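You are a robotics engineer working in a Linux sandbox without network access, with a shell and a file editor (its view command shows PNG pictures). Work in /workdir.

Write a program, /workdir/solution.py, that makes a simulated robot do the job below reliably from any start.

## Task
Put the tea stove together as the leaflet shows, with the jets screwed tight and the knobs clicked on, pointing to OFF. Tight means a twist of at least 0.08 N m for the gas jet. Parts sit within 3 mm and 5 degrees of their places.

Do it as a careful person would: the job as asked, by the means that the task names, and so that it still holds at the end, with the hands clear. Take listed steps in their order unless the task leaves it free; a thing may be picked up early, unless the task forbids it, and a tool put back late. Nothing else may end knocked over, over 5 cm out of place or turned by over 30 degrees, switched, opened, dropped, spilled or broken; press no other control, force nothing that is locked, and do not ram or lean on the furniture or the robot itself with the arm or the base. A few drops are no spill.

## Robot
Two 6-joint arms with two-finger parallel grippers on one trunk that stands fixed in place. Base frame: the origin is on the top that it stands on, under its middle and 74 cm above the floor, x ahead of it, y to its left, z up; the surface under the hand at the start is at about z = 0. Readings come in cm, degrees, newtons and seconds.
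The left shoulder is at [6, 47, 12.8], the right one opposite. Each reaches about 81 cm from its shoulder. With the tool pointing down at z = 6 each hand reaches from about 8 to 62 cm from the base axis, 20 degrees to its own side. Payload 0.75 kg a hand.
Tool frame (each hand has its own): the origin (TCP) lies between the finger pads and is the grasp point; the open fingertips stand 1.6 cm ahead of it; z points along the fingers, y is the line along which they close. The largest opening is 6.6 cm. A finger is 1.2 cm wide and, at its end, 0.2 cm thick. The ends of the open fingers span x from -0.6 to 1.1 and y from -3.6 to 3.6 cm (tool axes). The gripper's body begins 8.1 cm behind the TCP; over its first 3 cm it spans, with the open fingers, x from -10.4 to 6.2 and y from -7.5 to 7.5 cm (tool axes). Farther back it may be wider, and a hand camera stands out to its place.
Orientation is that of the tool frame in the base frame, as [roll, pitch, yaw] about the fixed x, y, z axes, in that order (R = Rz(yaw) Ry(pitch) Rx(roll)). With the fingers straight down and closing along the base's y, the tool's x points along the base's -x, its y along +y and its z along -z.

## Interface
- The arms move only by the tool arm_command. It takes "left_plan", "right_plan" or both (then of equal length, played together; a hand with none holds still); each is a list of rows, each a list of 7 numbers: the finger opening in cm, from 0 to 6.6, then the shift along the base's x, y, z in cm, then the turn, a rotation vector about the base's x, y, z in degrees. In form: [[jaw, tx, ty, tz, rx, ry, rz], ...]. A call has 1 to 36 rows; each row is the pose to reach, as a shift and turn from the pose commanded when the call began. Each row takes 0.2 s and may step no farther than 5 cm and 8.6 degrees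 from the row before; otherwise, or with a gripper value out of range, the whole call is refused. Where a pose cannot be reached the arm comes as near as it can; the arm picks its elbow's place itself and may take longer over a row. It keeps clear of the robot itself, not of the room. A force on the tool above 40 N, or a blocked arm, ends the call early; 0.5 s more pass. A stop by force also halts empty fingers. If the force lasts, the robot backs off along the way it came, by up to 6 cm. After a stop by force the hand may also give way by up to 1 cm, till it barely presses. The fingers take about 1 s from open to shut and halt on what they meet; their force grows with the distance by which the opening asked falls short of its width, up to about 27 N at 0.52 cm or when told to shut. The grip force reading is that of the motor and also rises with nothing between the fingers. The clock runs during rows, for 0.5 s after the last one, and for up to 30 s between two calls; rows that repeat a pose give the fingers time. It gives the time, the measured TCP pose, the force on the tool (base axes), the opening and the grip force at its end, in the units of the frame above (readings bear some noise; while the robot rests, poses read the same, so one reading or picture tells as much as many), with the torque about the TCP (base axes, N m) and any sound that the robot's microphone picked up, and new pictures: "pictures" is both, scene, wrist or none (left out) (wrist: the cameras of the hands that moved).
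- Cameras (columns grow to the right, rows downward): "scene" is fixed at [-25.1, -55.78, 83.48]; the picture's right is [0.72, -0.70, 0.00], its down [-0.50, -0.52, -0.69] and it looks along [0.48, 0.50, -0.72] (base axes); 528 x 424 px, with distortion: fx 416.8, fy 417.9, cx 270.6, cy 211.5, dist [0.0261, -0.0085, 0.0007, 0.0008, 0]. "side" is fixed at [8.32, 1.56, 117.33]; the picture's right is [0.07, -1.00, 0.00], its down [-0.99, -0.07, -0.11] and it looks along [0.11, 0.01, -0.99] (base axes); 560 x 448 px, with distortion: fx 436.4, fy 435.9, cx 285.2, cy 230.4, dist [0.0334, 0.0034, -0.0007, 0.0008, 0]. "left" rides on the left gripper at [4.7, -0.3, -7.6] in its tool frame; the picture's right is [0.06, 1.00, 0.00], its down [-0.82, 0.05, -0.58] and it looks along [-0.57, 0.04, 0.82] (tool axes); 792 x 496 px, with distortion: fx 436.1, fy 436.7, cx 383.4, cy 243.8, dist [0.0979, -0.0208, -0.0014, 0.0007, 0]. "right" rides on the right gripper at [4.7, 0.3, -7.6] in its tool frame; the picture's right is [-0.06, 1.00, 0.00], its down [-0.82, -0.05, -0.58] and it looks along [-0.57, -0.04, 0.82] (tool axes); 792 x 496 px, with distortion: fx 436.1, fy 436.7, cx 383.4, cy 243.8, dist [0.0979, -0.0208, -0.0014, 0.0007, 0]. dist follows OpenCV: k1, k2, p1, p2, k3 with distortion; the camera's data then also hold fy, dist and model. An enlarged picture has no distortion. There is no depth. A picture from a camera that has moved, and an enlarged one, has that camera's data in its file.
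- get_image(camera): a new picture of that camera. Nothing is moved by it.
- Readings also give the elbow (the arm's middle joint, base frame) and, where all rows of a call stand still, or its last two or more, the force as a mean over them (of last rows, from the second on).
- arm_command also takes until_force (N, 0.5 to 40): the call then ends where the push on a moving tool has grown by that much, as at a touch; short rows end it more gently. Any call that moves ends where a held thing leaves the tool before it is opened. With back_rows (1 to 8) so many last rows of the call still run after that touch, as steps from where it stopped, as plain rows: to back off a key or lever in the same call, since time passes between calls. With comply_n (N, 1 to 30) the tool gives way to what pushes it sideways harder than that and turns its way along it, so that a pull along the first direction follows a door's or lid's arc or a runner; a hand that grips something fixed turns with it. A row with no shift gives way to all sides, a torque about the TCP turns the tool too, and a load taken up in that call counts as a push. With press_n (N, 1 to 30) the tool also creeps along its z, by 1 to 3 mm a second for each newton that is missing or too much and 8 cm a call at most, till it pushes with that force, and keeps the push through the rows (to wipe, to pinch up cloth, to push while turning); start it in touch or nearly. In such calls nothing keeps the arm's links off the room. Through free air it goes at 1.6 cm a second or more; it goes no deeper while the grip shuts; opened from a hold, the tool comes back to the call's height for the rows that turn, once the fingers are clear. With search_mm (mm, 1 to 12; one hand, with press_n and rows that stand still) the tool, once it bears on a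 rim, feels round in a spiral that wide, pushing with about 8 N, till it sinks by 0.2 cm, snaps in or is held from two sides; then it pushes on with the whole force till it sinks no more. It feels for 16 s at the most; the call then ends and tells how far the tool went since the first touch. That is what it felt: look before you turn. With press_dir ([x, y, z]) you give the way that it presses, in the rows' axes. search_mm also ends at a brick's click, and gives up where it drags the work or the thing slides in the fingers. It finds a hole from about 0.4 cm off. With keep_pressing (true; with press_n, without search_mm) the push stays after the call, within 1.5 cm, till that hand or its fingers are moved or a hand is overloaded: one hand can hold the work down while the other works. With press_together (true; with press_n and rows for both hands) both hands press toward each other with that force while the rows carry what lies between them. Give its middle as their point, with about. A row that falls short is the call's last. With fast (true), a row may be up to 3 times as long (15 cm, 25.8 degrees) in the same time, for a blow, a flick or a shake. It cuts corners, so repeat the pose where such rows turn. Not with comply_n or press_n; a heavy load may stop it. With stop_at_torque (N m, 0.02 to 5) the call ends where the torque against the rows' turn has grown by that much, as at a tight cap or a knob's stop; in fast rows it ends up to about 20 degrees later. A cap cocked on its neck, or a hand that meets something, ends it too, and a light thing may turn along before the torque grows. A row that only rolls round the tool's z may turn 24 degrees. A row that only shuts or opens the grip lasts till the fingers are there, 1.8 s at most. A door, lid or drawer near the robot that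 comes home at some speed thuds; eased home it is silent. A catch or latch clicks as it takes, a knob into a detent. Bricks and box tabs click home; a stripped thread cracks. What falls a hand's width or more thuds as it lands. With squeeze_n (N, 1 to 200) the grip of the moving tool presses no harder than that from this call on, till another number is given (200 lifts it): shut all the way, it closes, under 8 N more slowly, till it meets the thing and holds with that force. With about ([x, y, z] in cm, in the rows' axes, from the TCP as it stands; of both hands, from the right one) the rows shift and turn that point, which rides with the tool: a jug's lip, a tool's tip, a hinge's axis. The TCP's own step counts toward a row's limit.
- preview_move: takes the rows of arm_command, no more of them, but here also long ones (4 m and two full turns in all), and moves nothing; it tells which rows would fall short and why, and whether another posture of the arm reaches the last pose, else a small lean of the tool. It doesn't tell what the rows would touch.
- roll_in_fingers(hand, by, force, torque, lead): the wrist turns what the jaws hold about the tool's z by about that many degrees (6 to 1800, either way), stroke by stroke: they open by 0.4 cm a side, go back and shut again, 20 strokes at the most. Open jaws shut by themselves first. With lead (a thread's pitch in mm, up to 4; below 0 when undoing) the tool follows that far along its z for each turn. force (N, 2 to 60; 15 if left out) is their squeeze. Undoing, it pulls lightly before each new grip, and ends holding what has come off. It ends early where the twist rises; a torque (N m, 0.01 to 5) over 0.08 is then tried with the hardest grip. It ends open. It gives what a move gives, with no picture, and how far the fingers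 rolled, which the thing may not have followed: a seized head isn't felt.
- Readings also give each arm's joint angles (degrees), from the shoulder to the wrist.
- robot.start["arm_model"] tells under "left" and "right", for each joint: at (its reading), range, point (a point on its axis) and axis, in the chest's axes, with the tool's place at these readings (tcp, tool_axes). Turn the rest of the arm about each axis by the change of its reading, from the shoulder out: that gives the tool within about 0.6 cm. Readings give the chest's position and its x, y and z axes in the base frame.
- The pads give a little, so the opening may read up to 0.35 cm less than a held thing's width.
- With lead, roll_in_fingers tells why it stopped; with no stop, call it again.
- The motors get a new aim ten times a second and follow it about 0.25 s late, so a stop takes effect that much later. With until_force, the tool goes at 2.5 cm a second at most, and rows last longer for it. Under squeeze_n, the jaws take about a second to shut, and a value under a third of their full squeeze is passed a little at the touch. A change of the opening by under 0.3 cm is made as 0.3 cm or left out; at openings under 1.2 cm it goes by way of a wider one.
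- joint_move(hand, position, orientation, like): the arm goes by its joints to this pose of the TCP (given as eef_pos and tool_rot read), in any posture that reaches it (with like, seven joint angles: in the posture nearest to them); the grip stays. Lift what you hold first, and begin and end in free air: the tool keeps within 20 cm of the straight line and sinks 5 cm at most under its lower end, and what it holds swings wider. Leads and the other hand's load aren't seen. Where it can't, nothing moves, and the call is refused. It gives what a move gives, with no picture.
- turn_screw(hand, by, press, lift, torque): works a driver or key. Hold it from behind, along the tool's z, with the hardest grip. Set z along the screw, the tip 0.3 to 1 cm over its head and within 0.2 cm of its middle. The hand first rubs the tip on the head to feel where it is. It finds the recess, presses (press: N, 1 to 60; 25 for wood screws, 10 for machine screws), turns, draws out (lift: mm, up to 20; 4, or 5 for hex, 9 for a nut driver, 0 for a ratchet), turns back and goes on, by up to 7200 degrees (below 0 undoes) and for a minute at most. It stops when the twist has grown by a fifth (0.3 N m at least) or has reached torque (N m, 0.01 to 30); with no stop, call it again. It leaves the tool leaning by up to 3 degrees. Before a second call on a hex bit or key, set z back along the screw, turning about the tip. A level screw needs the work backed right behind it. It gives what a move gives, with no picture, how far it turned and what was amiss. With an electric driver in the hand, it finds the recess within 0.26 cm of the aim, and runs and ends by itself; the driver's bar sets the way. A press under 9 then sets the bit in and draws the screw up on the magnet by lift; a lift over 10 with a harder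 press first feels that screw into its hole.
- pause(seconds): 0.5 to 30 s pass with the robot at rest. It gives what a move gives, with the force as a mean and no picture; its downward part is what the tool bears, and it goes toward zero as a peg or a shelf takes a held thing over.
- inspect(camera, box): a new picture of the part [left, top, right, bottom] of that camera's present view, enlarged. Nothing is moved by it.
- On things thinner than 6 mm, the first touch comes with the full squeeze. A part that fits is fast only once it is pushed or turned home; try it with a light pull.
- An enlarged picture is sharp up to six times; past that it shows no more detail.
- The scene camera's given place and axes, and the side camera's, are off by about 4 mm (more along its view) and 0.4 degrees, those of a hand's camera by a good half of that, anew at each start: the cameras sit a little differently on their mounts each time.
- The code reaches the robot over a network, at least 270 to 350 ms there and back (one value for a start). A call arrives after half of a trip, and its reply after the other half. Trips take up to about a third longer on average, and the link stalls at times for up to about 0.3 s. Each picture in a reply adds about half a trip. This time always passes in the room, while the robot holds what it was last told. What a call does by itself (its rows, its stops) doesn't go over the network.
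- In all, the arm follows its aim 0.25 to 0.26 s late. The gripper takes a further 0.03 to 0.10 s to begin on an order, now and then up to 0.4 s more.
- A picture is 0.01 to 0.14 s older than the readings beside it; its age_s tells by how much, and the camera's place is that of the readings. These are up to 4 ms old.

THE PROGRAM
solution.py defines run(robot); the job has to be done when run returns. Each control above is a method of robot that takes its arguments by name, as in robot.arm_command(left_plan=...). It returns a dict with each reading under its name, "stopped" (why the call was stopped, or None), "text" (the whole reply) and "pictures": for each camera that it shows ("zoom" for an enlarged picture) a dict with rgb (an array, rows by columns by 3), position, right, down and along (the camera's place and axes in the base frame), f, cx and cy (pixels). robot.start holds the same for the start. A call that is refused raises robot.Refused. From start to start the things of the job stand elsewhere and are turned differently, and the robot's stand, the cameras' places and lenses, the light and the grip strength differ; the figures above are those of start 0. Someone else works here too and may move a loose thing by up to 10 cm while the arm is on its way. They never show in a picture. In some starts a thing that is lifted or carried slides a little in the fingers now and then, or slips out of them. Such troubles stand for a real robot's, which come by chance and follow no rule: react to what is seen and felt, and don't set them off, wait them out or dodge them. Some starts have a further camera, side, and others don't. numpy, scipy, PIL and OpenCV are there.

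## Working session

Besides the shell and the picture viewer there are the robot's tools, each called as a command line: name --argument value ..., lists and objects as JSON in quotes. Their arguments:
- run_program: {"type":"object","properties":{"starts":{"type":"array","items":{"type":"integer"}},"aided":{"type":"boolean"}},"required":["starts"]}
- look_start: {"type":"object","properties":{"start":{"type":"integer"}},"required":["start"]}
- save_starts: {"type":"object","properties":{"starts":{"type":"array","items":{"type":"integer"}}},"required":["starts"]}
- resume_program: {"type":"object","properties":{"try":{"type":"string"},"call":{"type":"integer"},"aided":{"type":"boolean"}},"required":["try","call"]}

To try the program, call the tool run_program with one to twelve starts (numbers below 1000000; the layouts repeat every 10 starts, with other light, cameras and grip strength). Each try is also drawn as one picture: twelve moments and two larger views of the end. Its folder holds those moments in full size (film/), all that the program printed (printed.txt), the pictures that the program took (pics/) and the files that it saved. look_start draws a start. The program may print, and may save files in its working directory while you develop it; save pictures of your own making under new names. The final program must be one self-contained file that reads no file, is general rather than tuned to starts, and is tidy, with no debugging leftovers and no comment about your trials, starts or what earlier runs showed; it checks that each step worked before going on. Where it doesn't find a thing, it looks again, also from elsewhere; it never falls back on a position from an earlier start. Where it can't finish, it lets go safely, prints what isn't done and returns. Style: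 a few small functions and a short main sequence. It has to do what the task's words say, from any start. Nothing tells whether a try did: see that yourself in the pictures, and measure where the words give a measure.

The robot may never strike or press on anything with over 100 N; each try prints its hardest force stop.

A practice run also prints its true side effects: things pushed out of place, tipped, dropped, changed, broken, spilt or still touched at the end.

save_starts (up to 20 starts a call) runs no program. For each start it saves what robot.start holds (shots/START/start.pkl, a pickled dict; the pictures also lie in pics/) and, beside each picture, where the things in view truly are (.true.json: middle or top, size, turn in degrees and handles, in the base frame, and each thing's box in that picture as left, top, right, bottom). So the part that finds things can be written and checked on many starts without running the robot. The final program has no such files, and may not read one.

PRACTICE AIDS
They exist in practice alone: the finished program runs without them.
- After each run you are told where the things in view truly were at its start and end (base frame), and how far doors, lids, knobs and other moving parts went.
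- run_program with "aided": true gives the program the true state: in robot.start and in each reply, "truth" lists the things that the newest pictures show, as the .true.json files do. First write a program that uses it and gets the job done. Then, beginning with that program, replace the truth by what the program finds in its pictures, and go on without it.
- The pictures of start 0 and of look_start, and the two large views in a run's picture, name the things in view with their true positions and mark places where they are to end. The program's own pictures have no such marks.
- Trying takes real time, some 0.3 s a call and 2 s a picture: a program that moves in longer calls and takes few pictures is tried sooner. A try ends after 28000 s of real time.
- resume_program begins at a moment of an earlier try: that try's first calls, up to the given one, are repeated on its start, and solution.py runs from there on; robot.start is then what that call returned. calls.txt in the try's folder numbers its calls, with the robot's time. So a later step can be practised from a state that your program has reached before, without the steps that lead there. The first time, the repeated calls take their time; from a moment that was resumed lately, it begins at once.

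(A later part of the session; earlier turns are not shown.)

View /tmp/a.png

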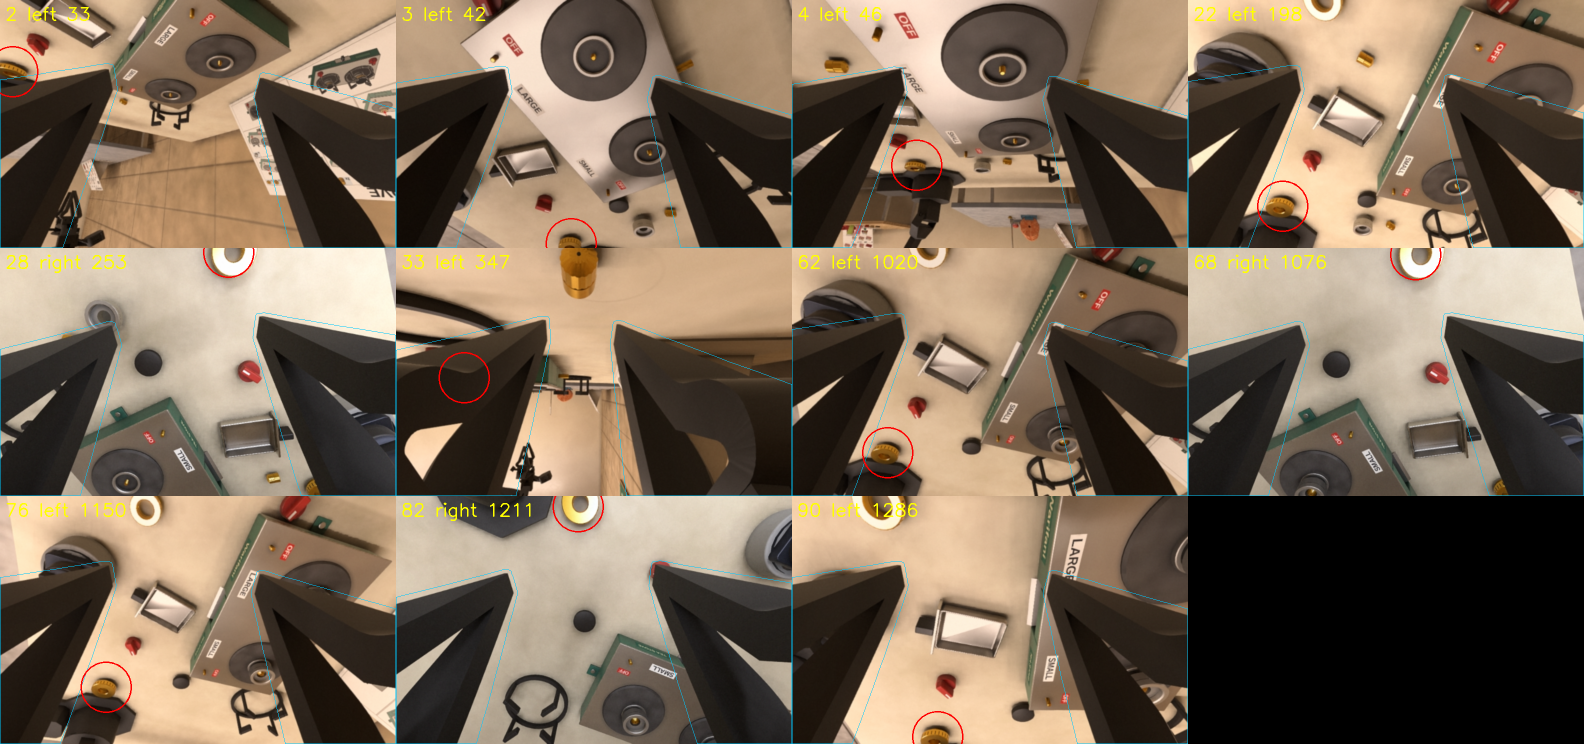

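```bash
cd /workdir; ls; wc -l src/*.py; cat build.sh; cat dev/last.py; cat dev/hooks1.py
```

```text
__pycache__
build.sh
dev
mont.py
nn.sh
pics
runs
shots
solution.py
src
src_v0
src_v1
src_v2
src_v3
start0
states.sh
v
   97 src/10_geometry.py
  155 src/20_shapes.py
  288 src/30_vision.py
  250 src/40_arm.py
   29 src/50_calib.py
  157 src/60_bench.py
  284 src/70_skills.py
 1260 total
#!/bin/bash
# usage: build.sh [dev files...]
cd /workdir; cat src/[1-8]*.py > /tmp/lib.py; cp /tmp/lib.py dev/lib.py
if [ $# -eq 0 ]; then cat /tmp/lib.py src/90_main.py > solution.py; else cat /tmp/lib.py "$@" > solution.py; fi
python3 -m py_compile solution.py
LAST = 13


import pickle, glob, os, time
np.set_printoptions(precision=2, suppress=True, linewidth=220)
NOTES = [0]; STEPLOG = []; NOW = [0]
def draw(view, items):
    im = np.clip(view.rgb[:, :, ::-1], 0, 255).astype(np.uint8).copy()
    for c in cv2.findContours(view.hidden, cv2.RETR_LIST, cv2.CHAIN_APPROX_SIMPLE)[0]:
        cv2.polylines(im, [c], True, (255, 200, 0), 1)
    for shape, frame in items:
        rim, px, n, con, _ = view.edge_points(shape, frame)
        if not len(rim): continue
        e, w = view.nearest_edges(px, n, con, 2)
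        for p, ee, ww in zip(px, e, w):
            cv2.circle(im, (int(p[0] * 16), int(p[1] * 16)), 20, (0, 255, 0) if ww > .4 and norm(ee - p) < 1.5 else (255, 0, 255), -1, cv2.LINE_AA, 4)
    return im
def NOTE(tag, *args):
    out = []
    if args and isinstance(args[0], View):
        NOTES[0] += 1
        cv2.imwrite('n%03d_%s.jpg' % (NOTES[0], tag.replace(' ', '_')), draw(args[0], args[1])); out.append('#%d' % NOTES[0]); args = args[2:]
    for a in args:
        out.append('q%.2f n%d s%.2f' % (a.quality, a.count, getattr(a, 'share', 0)) if isinstance(a, Fit) else '%.2f' % a if isinstance(a, float) else str(a))
    print('%6.1f' % NOW[0], tag, *out, file=LOGFILE, flush=True)
LOGFILE = open('notes.txt', 'w')
_read = Arm.read
def read(self, reply):
    _read(self, reply); NOW[0] = reply['time_s']
    extra = {k: v for k, v in reply.items() if k not in ('text', 'pictures', 'truth', 'arm_model') and not k.startswith(('left', 'right', 'chest', 'time')) and v is not None and k != 'stops so far'}
    if extra: NOTE('reply', str(extra.get('stopped') or extra)[:150])
    if len(STEPLOG) % 100 == 99: pickle.dump(STEPLOG, open('steps.pkl', 'wb'))
    STEPLOG.append(dict(t=reply['time_s'], arm=self.name, tool=self.tool, force=self.force, opening=self.opening, joints=self.joints, aim=getattr(self, 'aim', None), camera=self.camera, errors=self.errors,
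                        pics={k: {q: v for q, v in p.items() if q != 'rgb'} for k, p in reply['pictures'].items()}, truth=reply.get('truth') if reply['pictures'] else None, text=reply['text']))
Arm.read = read
_advance = Arm.advance
def advance(self, goal, *a, **k):
    n = len(STEPLOG); left = _advance(self, goal, *a, **k)
    way = a[0] if a else DOWN
    NOTE('  adv', gap(self.tool, goal), ' '.join('%.2f:%.0f' % (gap(s['tool'], goal)[:3] @ way, -s['force'] @ way) for s in STEPLOG[n:]))
    return left
Arm.advance = advance
_note = Bench.note
def note(self, view):
    before = list(self.loose); t = time.process_time(); _note(self, view)
    new = [p for p in self.loose if p not in before]
    NOTE('seen', view, [(p.kind.shape, p.pose) for p in new], '%.1fs' % (time.process_time() - t), '; '.join('%s %.1f,%.1f,%.1f q%.2f' % (p.kind.name, *p.middle, p.quality) for p in new))
Bench.note = note
def save_state(bench, k):
    arms = [{a: v for a, v in arm.__dict__.items() if a not in ('robot', 'reply', 'held')} for arm in bench.arms]
    parts = lambda ps: [(p.kind.name, p.pose, p.quality) for p in ps]
    pickle.dump(dict(arms=arms, stove=bench.stove, loose=parts(bench.loose), seated=parts(bench.seated), k=k, t=NOW[0]), open('state_%.1f.pkl' % NOW[0], 'wb'))
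    NOTE('STATE', k)
def load_state(robot, path):
    D = pickle.load(open(path, 'rb')); arms = []
    for d in D['arms']:
        arm = Arm.__new__(Arm); arm.__dict__.update(d); arm.robot = robot; arm.held = None
        if robot is not None: arm.read(robot.start)
        arms.append(arm)
    bench = Bench(arms, D['stove']); kinds = {k.name: k for k in KINDS}
    bench.loose, bench.seated = ([Part(kinds[n], p, q) for n, p, q in D[w]] for w in ('loose', 'seated'))
    bench.loose = [p for p in bench.loose if p.quality > .6]
    return bench, D['k']
def find_state(robot):
    now = robot.start['time_s']; best = []
    for f in glob.glob('/workdir/runs/*/state_*.pkl'):
        if abs(float(os.path.basename(f)[6:-4]) - now) < 60:
            D = pickle.load(open(f, 'rb'))
            best.append((round(sum(abs(np.array(robot.start[d['name'] + '_joint angles'])[Arm.JOINTS] - d['joints']).sum() for d in D['arms']) / 3), abs(D['t'] - now), f))
    print('state', min(best)); return min(best)[2]
def run(robot):
    t0 = time.time()
    try:
        if robot.start['time_s'] > 1:
            bench, first = load_state(robot, find_state(robot))
        else:
            bench, first = get_ready(robot), 0
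        for k, (kind, seat) in list(enumerate(steps(bench.stove)))[first:LAST]:
            save_state(bench, k)
            if not install(bench, kind, seat):
                print('TROUBLE', k, kind.name); NOTE('TROUBLE', k, kind.name); break
        else: save_state(bench, LAST); print('ALL DONE')
        for arm in bench.arms: travel(bench, arm, arm.rest)
    except Trouble as e:
        print('TROUBLE', e); NOTE('TROUBLE', e)
    finally:
        print('real %.0fs, cpu %.0fs, sim %.0fs, calls %d' % (time.time() - t0, time.process_time(), NOW[0], len(STEPLOG)))
        pickle.dump(STEPLOG, open('steps.pkl', 'wb'))
```

```bash
cd /workdir; cat src/10_geometry.py src/20_shapes.py
```

```text
"""Put the tea stove together, step by step as its leaflet shows.

Everything is located by fitting the outlines of simple 3-D shapes to the edges in pictures.
Each arm first learns its true kinematics by looking at the stove. Each part is then picked up,
measured in the fingers, steered to its seat under the hand camera, and checked there.
Lengths are in cm and angles in degrees; a pose is a 4 x 4 matrix in the base frame.
"""
import copy
import itertools
from contextlib import suppress
from dataclasses import dataclass

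import cv2
import numpy as np
from numpy.linalg import inv, norm
from scipy.optimize import least_squares
from scipy.spatial.transform import Rotation


class Trouble(Exception):
    """A step did not work."""


# ---------------------------------------------------------------- geometry

DOWN = np.array([0, 0, -1.0])


def pose(shift=(0, 0, 0), turn=(0, 0, 0)):
    """The pose with this position and rotation vector."""
    result = np.eye(4)
    result[:3, :3] = cv2.Rodrigues(np.radians(np.array(turn, float)))[0]
    result[:3, 3] = shift
    return result


def flat(x, y, z=0.0, yaw=0.0):
    return pose((x, y, z), (0, 0, yaw))


def moved(frame, points):
    return np.asarray(points) @ frame[:3, :3].T + frame[:3, 3]


def turn_of(frame):
    return Rotation.from_matrix(frame[:3, :3]).as_rotvec(degrees=True)


def gap(start, goal):
    """Shift and turn, in base axes, that lead from one pose to another."""
    return np.r_[goal[:3, 3] - start[:3, 3], turn_of(goal @ inv(start))]


def shifted(frame, step):
    """The pose after a shift and a turn about its own origin, both in base axes."""
    result = pose(turn=step[3:] if len(step) > 3 else (0, 0, 0)) @ frame
    result[:3, 3] = frame[:3, 3] + step[:3]
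    return result


def raised(frame, height):
    return pose((0, 0, height)) @ frame


def apart(first, second):
    """The level distance between two poses."""
    return norm(first[:2, 3] - second[:2, 3])


def heading(vector):
    return np.degrees(np.arctan2(vector[1], vector[0]))


def tilt_of(frame):
    return np.degrees(np.arccos(np.clip(frame[2, 2], -1, 1)))


def wrapped(angle, period=360):
    return (angle + period / 2) % period - period / 2


def hand_pose(place, yaw, lean=0.0):
    """Fingers down, with the camera looking towards yaw; lean swings the fingers that way too."""
    return flat(*place, yaw) @ pose(turn=(0, 180 - lean, 0))


def box(xs, ys, zs):
    return np.array(list(itertools.product(xs, ys, zs)), float)


def lathe(*profile, at=(0, 0), sides=48):
    """Points of a solid of revolution, from (radius, height) pairs."""
    a = np.linspace(0, 2 * np.pi, sides, endpoint=False)
    return np.vstack([np.c_[at[0] + r * np.cos(a), at[1] + r * np.sin(a), np.full(sides, z)]
                      for r, z in profile])


# ---------------------------------------------------------------- shapes
# A shape is a list of convex pieces (points, contrast, solid). Contrast names what the inside
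# has more of than the outside. Solid pieces merge into one outline; the others are markings.

CONTRASTS = {"dark": (-.33, -.33, -.33), "light": (.33, .33, .33), "red": (1, -1, 0),
             "brass": (.5, .5, -1), "any": (0, 0, 0)}
TOP, PLATE = 5.0, 5.52  # heights of the stove's top and of its drip plates
BURNERS = {"large": (2.4, 8.5), "small": (2.4, -8.5)}
SPINDLES = {"large": (-7.6, 14), "small": (-7.6, -14)}
FINGERTIP = 1.68


def stove_shape():
    pieces = [(box((-10.04, 10.04), (-17.06, 17.06), (TOP - .22, TOP - .03)), "any", False)]
    for size, side in (("large", 1), ("small", -1)):
        burner, spindle = BURNERS[size], SPINDLES[size]
        pieces += [
            (lathe((6.12, TOP), (6.12, TOP + .2), (5.83, PLATE), at=burner), "dark", False),
            (lathe((2.35, PLATE + .51), at=burner), "light", False),
            (lathe((.29, PLATE), (.29, PLATE + .6), (.17, PLATE + .8), at=burner, sides=16), "brass", False),
            (lathe((.28, TOP), (.28, TOP + 1.1), (.18, TOP + 1.2), at=spindle, sides=16), "brass", False),
            (box((-5.5, -4.5), (12.8 * side, 15.2 * side), [TOP + .02]), "red", False),
            (box((-8.7, -7.3), (5 * side, 10 * side), [TOP + .02]), "light", False)]
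    return pieces


def support_shape():
    ring = lathe((6.25, 0), (6.25, .8), (7, 0), (7, .8)).reshape(4, 48, 3)
    pieces = [np.roll(ring, -k, axis=1)[:, :3].reshape(-1, 3) for k in range(0, 48, 2)]
    for turn in range(0, 360, 90):
        pieces += [moved(flat(0, 0, 0, turn), box(xs, (-.36, .36), (low, 6.58)))
                   for xs, low in (((6.33, 6.97), .1), ((3.33, 6.9), 5.3))]
    return [(points, "dark", True) for points in pieces]


def fingers(opening):
    """The shape of the fingers in the tool's frame."""
    y = opening / 2 - .05
    hull = np.vstack([box((-.15, .9), (y, y + .25), [1.7]), box((-2.7, 2.3), (y + .3, y + 2.7), [-4.5])])
    slide = box((-2, 2.3), (y + 2, y + 4.3), (-4.2, -6))
    return [(points * (1, side, 1), "dark", True) for points in (hull, slide) for side in (1, -1)]


def hand_points(opening):
    """Points over the fingers and the camera's line of sight, and over the rail, camera and housings."""
    hull, _, slide, _ = (points for points, _, _ in fingers(opening))
    finger = np.vstack([*np.linspace(*np.split(hull, 2), 6), slide[::2]])
    body = [box((-2, 2), np.linspace(-7.7, 7.7, 9), [-7.1]), box([5.2], (-1, 1), [-7.2]), box([6.3], (-1, 1), [-8.4]),
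            box((-10.4, -8), (-2.3, 0, 2.3), [-9.5]), box([-11.5], (-2.3, 2.3), (-12, -14)),
            box((-4, 4), (-3, 3), (-12, -16, -21))]
    return np.vstack([finger, finger * (1, -1, 1), np.linspace((1.5, 0, -2.5), (4, 0, -6.5), 4)]), np.vstack(body)


def lowest(shape, frame):
    return min(moved(frame, points)[:, 2].min() for points, _, _ in shape)


STOVE = stove_shape()
STOVE_BODY = [(box((-10.9, 10.1), (-17.1, 17.1), (0, TOP + .3)), "any", True)]


# ---------------------------------------------------------------- parts

@dataclass(eq=False)
class Kind:
    """A kind of part, in a frame with its origin at the foot and z up."""
    name: str
    shape: list
    bulk: list     # upright cylinders (x, y, top, radius) that contain it
    cue: tuple     # to spot it: a map, its ring there, a ring round that, and the height at which it shows
    turns: int     # how often it looks the same in a full turn
    width: float   # between the fingers
    entry: float   # how deep it goes into its seat
    seating: list  # tool poses in which it can be put into its seat
    carrying: list  # further tool poses, for moving it about the table

    @property
    def points(self):
        return np.vstack([points for points, _, solid in self.shape if solid])

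    def span(self, hold):
        """How wide it is between the fingers; a lying jet can be taken by its ends too."""
        return self.points[:, 2].max() if abs(hold[2, 1]) > .7 else self.width

    def opening(self, hold=np.eye(4)):
        return min(self.span(hold) + 1.5, 6.6)

    @property
    def spins(self):
        return np.array([flat(0, 0, 0, 360 * k / self.turns) for k in range(self.turns)])


@dataclass(eq=False)
class Part:
    kind: Kind
    pose: np.ndarray
    quality: float = 1.0

    @property
    def middle(self):
        points = self.kind.points
        return moved(self.pose, (points.min(axis=0) + points.max(axis=0)) / 2)


def grasps(point, depth, leans, yaws=(0,), ahead=.3):
    """Tool poses with a point between the pads, depth behind the fingertips."""
    return [hand_pose(point, yaw, lean) @ pose((-ahead, 0, depth - FINGERTIP + .005 * -abs(lean)))
            for lean in leans for yaw in yaws]


def lying(x, y, yaw):
    """The pose of a jet that lies on its side, with its tip towards yaw."""
    return flat(x, y, .8, yaw) @ pose((-1.15, 0, 0), (0, 90, 0))


def round_kind(name, shape, radius, top, cue, entry, hold, depth):
    return Kind(name, shape, [(0, 0, top, radius)], cue, 24, 2 * radius, entry,
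                grasps((0, 0, hold), depth, (0, 12, 24)), grasps((0, 0, hold), depth, (-20, 35, 45)))


def crown_kind(size, r, depth):
    shape = [(lathe((1.56, 0), (1.68, .12), (1.68, .8)), "brass", True),
             (lathe((r - .08, .8), (r, .88), (r, 1.9), (r - .1, 2)), "brass", True), (lathe((1.24, 2)), "any", False)]
    return round_kind(size + " flame crown", shape, r, 2, ("brass", 1.3, r, r + 1, r + 2, 1.6), .8, 1.35, depth)


def cap_kind(size, r):
    shape = [(lathe((1, 0), (1.14, .6), sides=16), "dark", True), (lathe((r, .6), (r, 1.5), (r - .45, 1.8)), "dark", True)]
    return round_kind(size + " burner cap", shape, r, 1.8, ("dark", 0, r - .2, r + 1, r + 2, 1.1), .6, 1.1, .5)


JET = Kind("gas jet", [(lathe((.73, 0), (.8, .07), (.8, 2), (.37, 2.31), sides=24), "brass", True)],
           [(0, 0, 2.3, 1), (0, 0, .8, 1)], ("brass", 0, .8, 1.9, 2.7, .8), 24, 1.6, .75,
           grasps((0, 0, 1.55), .95, (0, 2.5, 4), ahead=.1),
           grasps((0, 0, 1.25), .6, (48, -42))
           + [inv(lying(0, 0, 0)) @ tool for tool in grasps((0, 0, .8), .5, (0, 25), range(0, 360, 90))])
CUP = round_kind("mixer cup", [(lathe((1.64, 0), (1.79, .15), (2.35, 1.3), (2.35, 2.9), (2.27, 3)), "any", True),
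                               (lathe((1.86, 2.95)), "any", False), (lathe((.95, 2.13)), "any", False)],
                 2.35, 3, ("edges", .6, 2.4, 3.8, 4.8, 2.3), .5, 2, .9)
CROWNS = {"large": crown_kind("large", 2.92, .8), "small": crown_kind("small", 2.22, .55)}
CAPS = {"large": cap_kind("large", 2.8), "small": cap_kind("small", 2.15)}
SUPPORT = Kind("pan support", support_shape(),
               [(0, 0, .8, 7)] + [(r * x, r * y, 6.6, .6) for r in (3.8, 5.1, 6.4) for x, y in ((1, 0), (0, 1), (-1, 0), (0, -1))],
               ("dark", 6.3, 6.9, 7.7, 8.7, .4), 4, .72, .5,
               grasps((-4.6, 0, 5.9), 1, (0, 15, 28)), grasps((-4.6, 0, 5.9), 1, [-15]))
KNOB = Kind("gas knob", [(lathe((1.67, 0), (1.67, 1.2)), "red", True), (box((-1.62, 1.62), (-.57, .57), (1.2, 2.58)), "red", True),
                         (box((.41, 1.64), (-.16, .16), [2.61]), "light", False)],
            [(0, 0, 2.6, 1.7)], ("red", 0, 1.5, 2.6, 3.4, 1.2), 1, 1.18, 1.2,
            grasps((0, 0, 1.9), .62, [0], (0, 180)), grasps((0, 0, 1.9), .5, (-20, 20, 35, 46), (0, 180)))
PAN = Kind("spill pan", [(box((0, 9.05), (-3.29, 3.29), (0, 1.8)), "any", True), (box((-.31, 0), (-4, 4), (0, 2.6)), "any", True),
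                         (box((-2.73, -.31), (-.55, .55), (.3, 2.5)), "dark", True)],
           [(x, y, 2.6, 1.9) for x in (1, 4.5, 7.7) for y in (-2.2, 2.2)] + [(-1.5, 0, 2.6, 1.3)],
           ("dark", 0, .7, 2.2, 3, 1.6), 1, 1.1, 9.05,
           grasps((-1.7, 0, 1.5), .8, (15, 25)), grasps((-1.7, 0, 1.5), .8, (0, -15), (0, 180)))
KINDS = [SUPPORT, *CAPS.values(), *CROWNS.values(), KNOB, JET, PAN, CUP]
```

```bash
cd /workdir; cat src/30_vision.py
```

```text
# ---------------------------------------------------------------- pictures

class View:
    """A picture with its camera, and a mask of what is hidden behind other things."""

    def __init__(self, picture, camera=None):
        self.rgb = cv2.GaussianBlur(picture["rgb"].astype(np.float32), (0, 0), .8)
        self.camera = given_camera(picture) if camera is None else camera
        self.focal = np.array([picture["f"], picture.get("fy", picture["f"])])
        self.centre = np.array([picture["cx"], picture["cy"]])
        self.lens = picture.get("dist", np.zeros(5))
        self.hidden = np.zeros(self.rgb.shape[:2], np.uint8)
        self.fields = {}

    def rays(self, points):
        local = moved(inv(self.camera), points)
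        return local[..., :2] / np.maximum(local[..., 2:], .5)

    def pixels(self, points):
        x, y = np.moveaxis(self.rays(points), -1, 0)
        k1, k2, p1, p2, _ = self.lens
        r2 = np.minimum(x * x + y * y, 2)
        gain = 1 + r2 * (k1 + k2 * r2)
        bend = np.stack([2 * p1 * x * y + p2 * (r2 + 2 * x * x), p1 * (r2 + 2 * y * y) + 2 * p2 * x * y], -1)
        return (np.stack([x * gain, y * gain], -1) + np.clip(bend, -.02, .02)) * self.focal + self.centre

    def covered(self, pixels, mask):
        """Which pixels lie in the mask or outside the picture."""
        u, v = np.moveaxis(np.rint(pixels).astype(int), -1, 0)
        rows, columns = mask.shape
        outside = (u < 3) | (v < 3) | (u > columns - 4) | (v > rows - 4)
        return outside | (mask[np.clip(v, 0, rows - 1), np.clip(u, 0, columns - 1)] > 0)

    def outline(self, points, spacing):
        """Evenly spaced points round the outline of a convex piece, and the outline's direction."""
        rays = self.rays(points).astype(np.float32)
        order = cv2.convexHull(rays, returnPoints=False)[:, 0]
        after = np.roll(order, -1)
        lengths = norm(rays[after] - rays[order], axis=1) * self.focal[0] + 1e-9
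        ends = np.cumsum(lengths)
        count = int(np.clip(ends[-1] / spacing, 10, 500))
        marks = (np.arange(count) + .5) / count * ends[-1]
        k = np.searchsorted(ends, marks)
        sides = points[after[k]] - points[order[k]]
        return points[after[k]] - sides * ((ends[k] - marks) / lengths[k])[:, None], sides

    def paint(self, mask, points, margin=0):
        rays = self.rays(points).astype(np.float32)
        hull = points[cv2.convexHull(rays, returnPoints=False)[:, 0]]
        dense = np.linspace(hull, np.roll(hull, -1, 0), 1 if len(points) > 30 else 12, False, axis=1)
        polygon = np.rint(np.clip(self.pixels(dense.reshape(-1, 3)), -2e4, 2e4)).astype(np.int32)
        cv2.fillPoly(mask, [polygon], 1)
        if margin:
            cv2.polylines(mask, [polygon], True, 1, 2 * margin)

    def without(self, things, margin=4):
        """A copy of the view in which these (shape, pose) pairs hide what lies behind them."""
        view = copy.copy(self)
        view.hidden, view.fields = self.hidden.copy(), {}
        for shape, frame in things:
            for points, _, solid in shape:
                if solid and moved(inv(self.camera) @ frame, points)[:, 2].max() > 1:
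                    view.paint(view.hidden, moved(frame, points), margin)
        return view

    def edge_points(self, shape, frame, spacing=6):
        """Where a shape's edges should show: points, pixels, outward normals, contrasts, and the share in sight."""
        body = np.zeros_like(self.hidden)
        found = []
        for points, contrast, solid in shape:
            points = moved(frame, points)
            if solid:
                self.paint(body, points)
            rim, sides = self.outline(points, spacing)
            found.append(np.c_[rim, sides, np.tile([*CONTRASTS[contrast], solid], (len(rim), 1))])
        rim, sides, contrasts, solid = np.split(np.vstack(found), [3, 6, 9], axis=1)
        pixels = self.pixels(rim)
        along = self.pixels(rim + 1e-3 * sides) - pixels
        normals = along[:, ::-1] * (1, -1) / (norm(along, axis=1, keepdims=True) + 1e-12)
        inner = (solid[:, 0] > 0) & ~self.covered(pixels + 2.5 * normals, 1 - body)
        keep = ~inner & ~self.covered(pixels, self.hidden) & (moved(inv(self.camera), rim)[:, 2] > 1)
        return rim[keep], pixels[keep], normals[keep], contrasts[keep], keep.sum() / max(1, (~inner).sum())

    def sample(self, pixels):
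        return cv2.remap(self.rgb, pixels.astype(np.float32), None, cv2.INTER_LINEAR,
                         borderMode=cv2.BORDER_REPLICATE)

    def nearest_edges(self, pixels, normals, contrasts, reach):
        """For each edge point, the best fitting edge along its normal, and a weight for it."""
        steps = np.arange(-reach - 1.5, reach + 1.6, .5)
        lines = pixels[:, None] + normals[:, None] * steps[:, None]
        sideways = 1.5 * normals[:, None, ::-1] * (1, -1)
        profile = (self.sample(lines - sideways) + self.sample(lines) + self.sample(lines + sideways)) / 3
        drop = profile[:, :-4] - profile[:, 4:]
        strength = np.where(contrasts.any(axis=1)[:, None], np.einsum("nsc,nc->ns", drop, contrasts),
                            norm(drop, axis=2) / 1.7)
        before, here, after, steps = strength[:, :-2], strength[:, 1:-1], strength[:, 2:], steps[3:-3]
        score = ((here >= before) & (here > after)) * np.sqrt(np.maximum(here, 0)) * np.exp(-.5 * (steps / reach) ** 2)
        best = np.arange(len(pixels)), score.argmax(axis=1)
        curve = np.minimum((before - 2 * here + after)[best], -1e-6)
        offsets = steps[best[1]] + .25 * np.clip((before - after)[best] / curve, -1, 1)
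        return pixels + normals * offsets[:, None], np.clip((here[best] - 2) / 5, 0, 1) * (score[best] > 0)

    def slopes(self, contrast, reach):
        """The directions in which a contrast grows, as near unit vectors at edges, with a border of reach."""
        if (contrast, reach) not in self.fields:
            blur = np.clip(reach / 25, 1.2, 2.5)
            smooth = cv2.GaussianBlur(self.rgb @ np.float32(contrast if any(contrast) else CONTRASTS["light"]), (0, 0), blur)
            field = np.dstack([cv2.Scharr(smooth, -1, 1, 0), cv2.Scharr(smooth, -1, 0, 1)]) / 32
            field[cv2.dilate(self.hidden, np.ones((7, 7))) > 0] = 0
            field /= norm(field, axis=2, keepdims=True) + 3 / blur
            self.fields[contrast, reach] = np.pad(field, ((reach, reach), (reach, reach), (0, 0)))
        return self.fields[contrast, reach]

    def on_level(self, points, height):
        """Where the rays from the camera through these points meet a level plane."""
        eye = self.camera[:3, 3]
        return eye + (points - eye) * (height - eye[2]) / (points[..., 2:] - eye[2])

    def from_above(self, middle, reach, cell):
        """The square of a level plane round middle, redrawn as a view from far above."""
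        steps = np.arange(-reach, reach + cell / 2, cell)
        grid = np.dstack([*np.meshgrid(steps, -steps), np.zeros((len(steps),) * 2)]) + middle
        pixels = self.pixels(grid)
        picture = {"rgb": self.sample(pixels), "f": 1e3 / cell, "cx": reach / cell, "cy": reach / cell}
        view = View(picture, pose(np.add(middle, (0, 0, 1e3)), (180, 0, 0)))
        view.hidden[self.covered(pixels, self.hidden) | ((grid - self.camera[:3, 3]) @ self.camera[:3, 2] < 1)] = 1
        return view, grid


def given_camera(picture):
    axes = np.array([picture["right"], picture["down"], picture["along"]]).T
    return pose(picture["position"], Rotation.from_matrix(axes).as_rotvec(degrees=True))


class Fit:
    """The pose near a guess at which a shape's outline lies on the edges in a view.

    spread says how far it may shift and turn, in the axes of pivot (by default its own);
    reaches say how far to look for edges, in pixels, round by round.
    share tells how much of the outline is in sight, count how many points that makes, quality
    how much of that lies on edges; weight is the inverse covariance.
    """

    def __init__(self, view, shape, guess, spread, reaches=(12, 8, 5, 3, 2), pivot=None):
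        pivot = guess if pivot is None else pivot
        prior = np.diag(1 / np.maximum(spread, 1e-4) ** 2)
        self.pose, self.quality, self.closeness, self.count, self.weight = guess, 0.0, 0.0, 0, prior
        change = np.zeros(6)

        def placed(values):
            return pivot @ pose(values[:3], values[3:]) @ inv(pivot) @ guess

        def misses(values):
            return ((view.pixels(moved(placed(values), rim)) - edges) * normals).sum(axis=1)

        for reach in reaches:
            rim, pixels, normals, contrasts, self.share = view.edge_points(shape, self.pose)
            if len(rim) < 6:
                self.quality, self.closeness, self.count = 0.0, 0.0, 0
                return
            rim = moved(inv(self.pose), rim)
            edges, trust = view.nearest_edges(pixels, normals, contrasts, reach)
            miss = misses(change)
            slope = np.array([misses(change + 1e-3 * axis) - miss for axis in np.eye(6)]).T * 1e3
            for scale in np.maximum(np.array([.7, .4, .3, .2, .2]) * reach, .8):
                weights = trust / (1 + (miss / scale) ** 2) ** 2 / scale ** 2
                self.weight = slope.T @ (slope * weights[:, None]) + prior
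                step = -np.linalg.solve(self.weight, slope.T @ (weights * miss) + prior @ change)
                change, miss = change + step, miss + slope @ step
            self.pose, self.count = placed(change), len(miss)
            self.quality = float(np.mean(trust * (abs(miss) < 1.5)))
            self.closeness = float(np.mean(trust / (1 + miss ** 2)))


def slid(view, shape, guess, reach):
    """How well the guess can be laid on the edges by a shift of up to reach pixels, and the pose then."""
    _, pixels, normals, contrasts, _ = view.edge_points(shape, guess, 5 if reach < 30 else 9)
    size = 2 * reach + 1
    score = np.zeros((size, size), np.float32)
    for contrast in np.unique(contrasts, axis=0):
        field = view.slopes(tuple(contrast), reach)
        these = (contrasts == contrast).all(axis=1)
        for (u, v), normal in zip(np.rint(pixels[these]).astype(int), normals[these].astype(np.float32)):
            match = -field[v:v + size, u:u + size] @ normal
            match = np.maximum(match, 0) if contrast.any() else abs(match)
            score += match * match * match
    if not score.any():
        return 0, guess
    down, right = np.array(np.unravel_index(score.argmax(), score.shape)) - reach
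    depth = (guess[:3, 3] - view.camera[:3, 3]) @ view.camera[:3, 2]
    shift = view.camera[:3, :2] @ (np.array([right, down]) / view.focal * depth)
    return score.max() / (len(pixels) + 5), shifted(guess, shift)


def find_stove(view):
    """The best fit of the stove in a view."""
    above, _ = view.from_above((38, 0, TOP + .3), 45, .25)
    fits = []
    for yaw in sorted(range(-24, 25, 4), key=abs):
        guess = slid(above, STOVE, flat(38, 0, 0, yaw), 100)[1]
        fits.append(Fit(view, STOVE, guess, (2, 2, .5, .4, .4, 4), (6, 4, 3, 2, 2)))
        if fits[-1].quality > .7:
            break
    return max(fits, key=lambda fit: fit.quality * min(fit.count, 100))


def cue_maps(above):
    """For a view of the table from above: how red, brassy, dark and rich in edges each spot is."""
    seen = above.hidden == 0
    red, green, blue = np.moveaxis(above.rgb + 10, 2, 0)
    bright = (red + green + blue) / 3
    coarse = np.where(seen, bright, np.percentile(bright[seen], 60))[::4, ::4]
    table = cv2.resize(cv2.medianBlur(np.clip(coarse, 0, 255).astype(np.uint8), 21), bright.shape).astype(np.float32)
    redness, yellowness = (red - green) / (red + green), (green - blue) / (green + blue)
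    maps = {"red": (redness - np.median(redness[seen]) - .1 - np.maximum(yellowness - .25, 0)) / .15,
            "brass": (yellowness - np.median(yellowness[seen]) - .1) / .15,
            "dark": (.65 - bright / table) / .2,
            "edges": (abs(cv2.Laplacian(np.log(bright), -1)) - .005) / .03}
    maps = {name: np.clip(values, 0, 1).astype(np.float32) for name, values in maps.items()}
    maps["dark"] *= 1 - np.maximum(maps["red"], maps["brass"])
    return maps


def ring_mean(values, seen, inner, outer, cell):
    """The mean of a map over the seen part of a ring round each cell, and the share that is seen."""
    n = int(outer / cell) + 1
    radius = np.hypot(*np.mgrid[-n:n + 1, -n:n + 1]) * cell
    kernel = ((radius >= inner) & (radius <= outer)).astype(np.float32)
    share = cv2.filter2D(seen.astype(np.float32), -1, kernel / kernel.sum())
    return cv2.filter2D(values * seen, -1, kernel / kernel.sum()) / np.maximum(share, 1e-3), share


def fit_resting(view, kind, guess, reaches, level=0):
    """Fit a part that rests on a level surface, from a guess that may lie above or below it."""
    middle = Part(kind, guess).middle
    guess = shifted(guess, view.on_level(middle, middle[2] - lowest(kind.shape, guess) + level) - middle)
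    return Fit(view, kind.shape, guess, (1, 1, .15, .3, .3, 10), reaches, flat(*Part(kind, guess).middle))


def fit_again(view, part):
    """Fit a part near where it was last seen."""
    shape = part.kind.shape
    level = lowest(shape, part.pose)
    return fit_resting(view, part.kind, slid(view, shape, part.pose, 45)[1], (14, 9, 5, 3, 2), level * (level > 1))


def reversed_jet(frame):
    return frame @ pose((0, 0, 2.3), (180, 0, 0))


def fit_spotted(view, kind, x, y):
    """Fit a part on the table, near the place where its cue showed, however it is turned."""
    if kind is JET:
        guesses = [lying(x, y, yaw) for yaw in range(0, 180, 15)] + [flat(x, y)]
    elif kind is PAN:
        guesses = [flat(x, y, 0, yaw) @ flat(1.5, 0) for yaw in range(0, 360, 6)]
    else:
        guesses = [flat(x, y, 0, yaw) for yaw in range(0, 360 // kind.turns, 6 if kind is SUPPORT else 15)]
    reach = int(view.focal[0] / norm(view.camera[:3, 3] - (x, y, 0)) * .8) + 1
    ranked = sorted((slid(view, kind.shape, guess, reach) for guess in guesses), key=lambda pair: -pair[0])
    guesses = [guess for _, guess in ranked[:3]]
    if kind is JET:
        guesses += [reversed_jet(guess) for guess in guesses]
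    return max((fit_resting(view, kind, guess, (5, 3, 2, 2)) for guess in guesses), key=lambda fit: fit.closeness)


def spot_parts(view, kinds):
    """The parts that rest on the table in plain sight."""
    ahead = view.camera[:3, 3] + 20 * view.camera[:3, 2]
    above, grid = view.from_above((*ahead[:2], 1.2), 34, .2)
    if (above.hidden == 0).sum() < 500:
        return []
    maps, found = cue_maps(above), []
    for kind in kinds:
        name, *rings, height = kind.cue
        seen = above.without([(part.kind.shape, part.pose) for part in found if part.quality > .85]).hidden == 0
        inside, share = ring_mean(maps[name], seen, *rings[:2], .2)
        score = (inside - ring_mean(maps[name], seen, *rings[2:], .2)[0]) * (share > .55)
        for _ in range(4):
            peak = np.unravel_index(score.argmax(), score.shape)
            if score[peak] < .25:
                break
            score[norm(grid - grid[peak], axis=2) < 2.2] = 0
            fit = fit_spotted(view, kind, *view.on_level(grid[peak], height)[:2])
            if fit.quality > .66 and fit.share > .6 and abs(lowest(kind.shape, fit.pose)) < .5:
                found.append(Part(kind, fit.pose, fit.quality * fit.share ** .5))
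    return found
```

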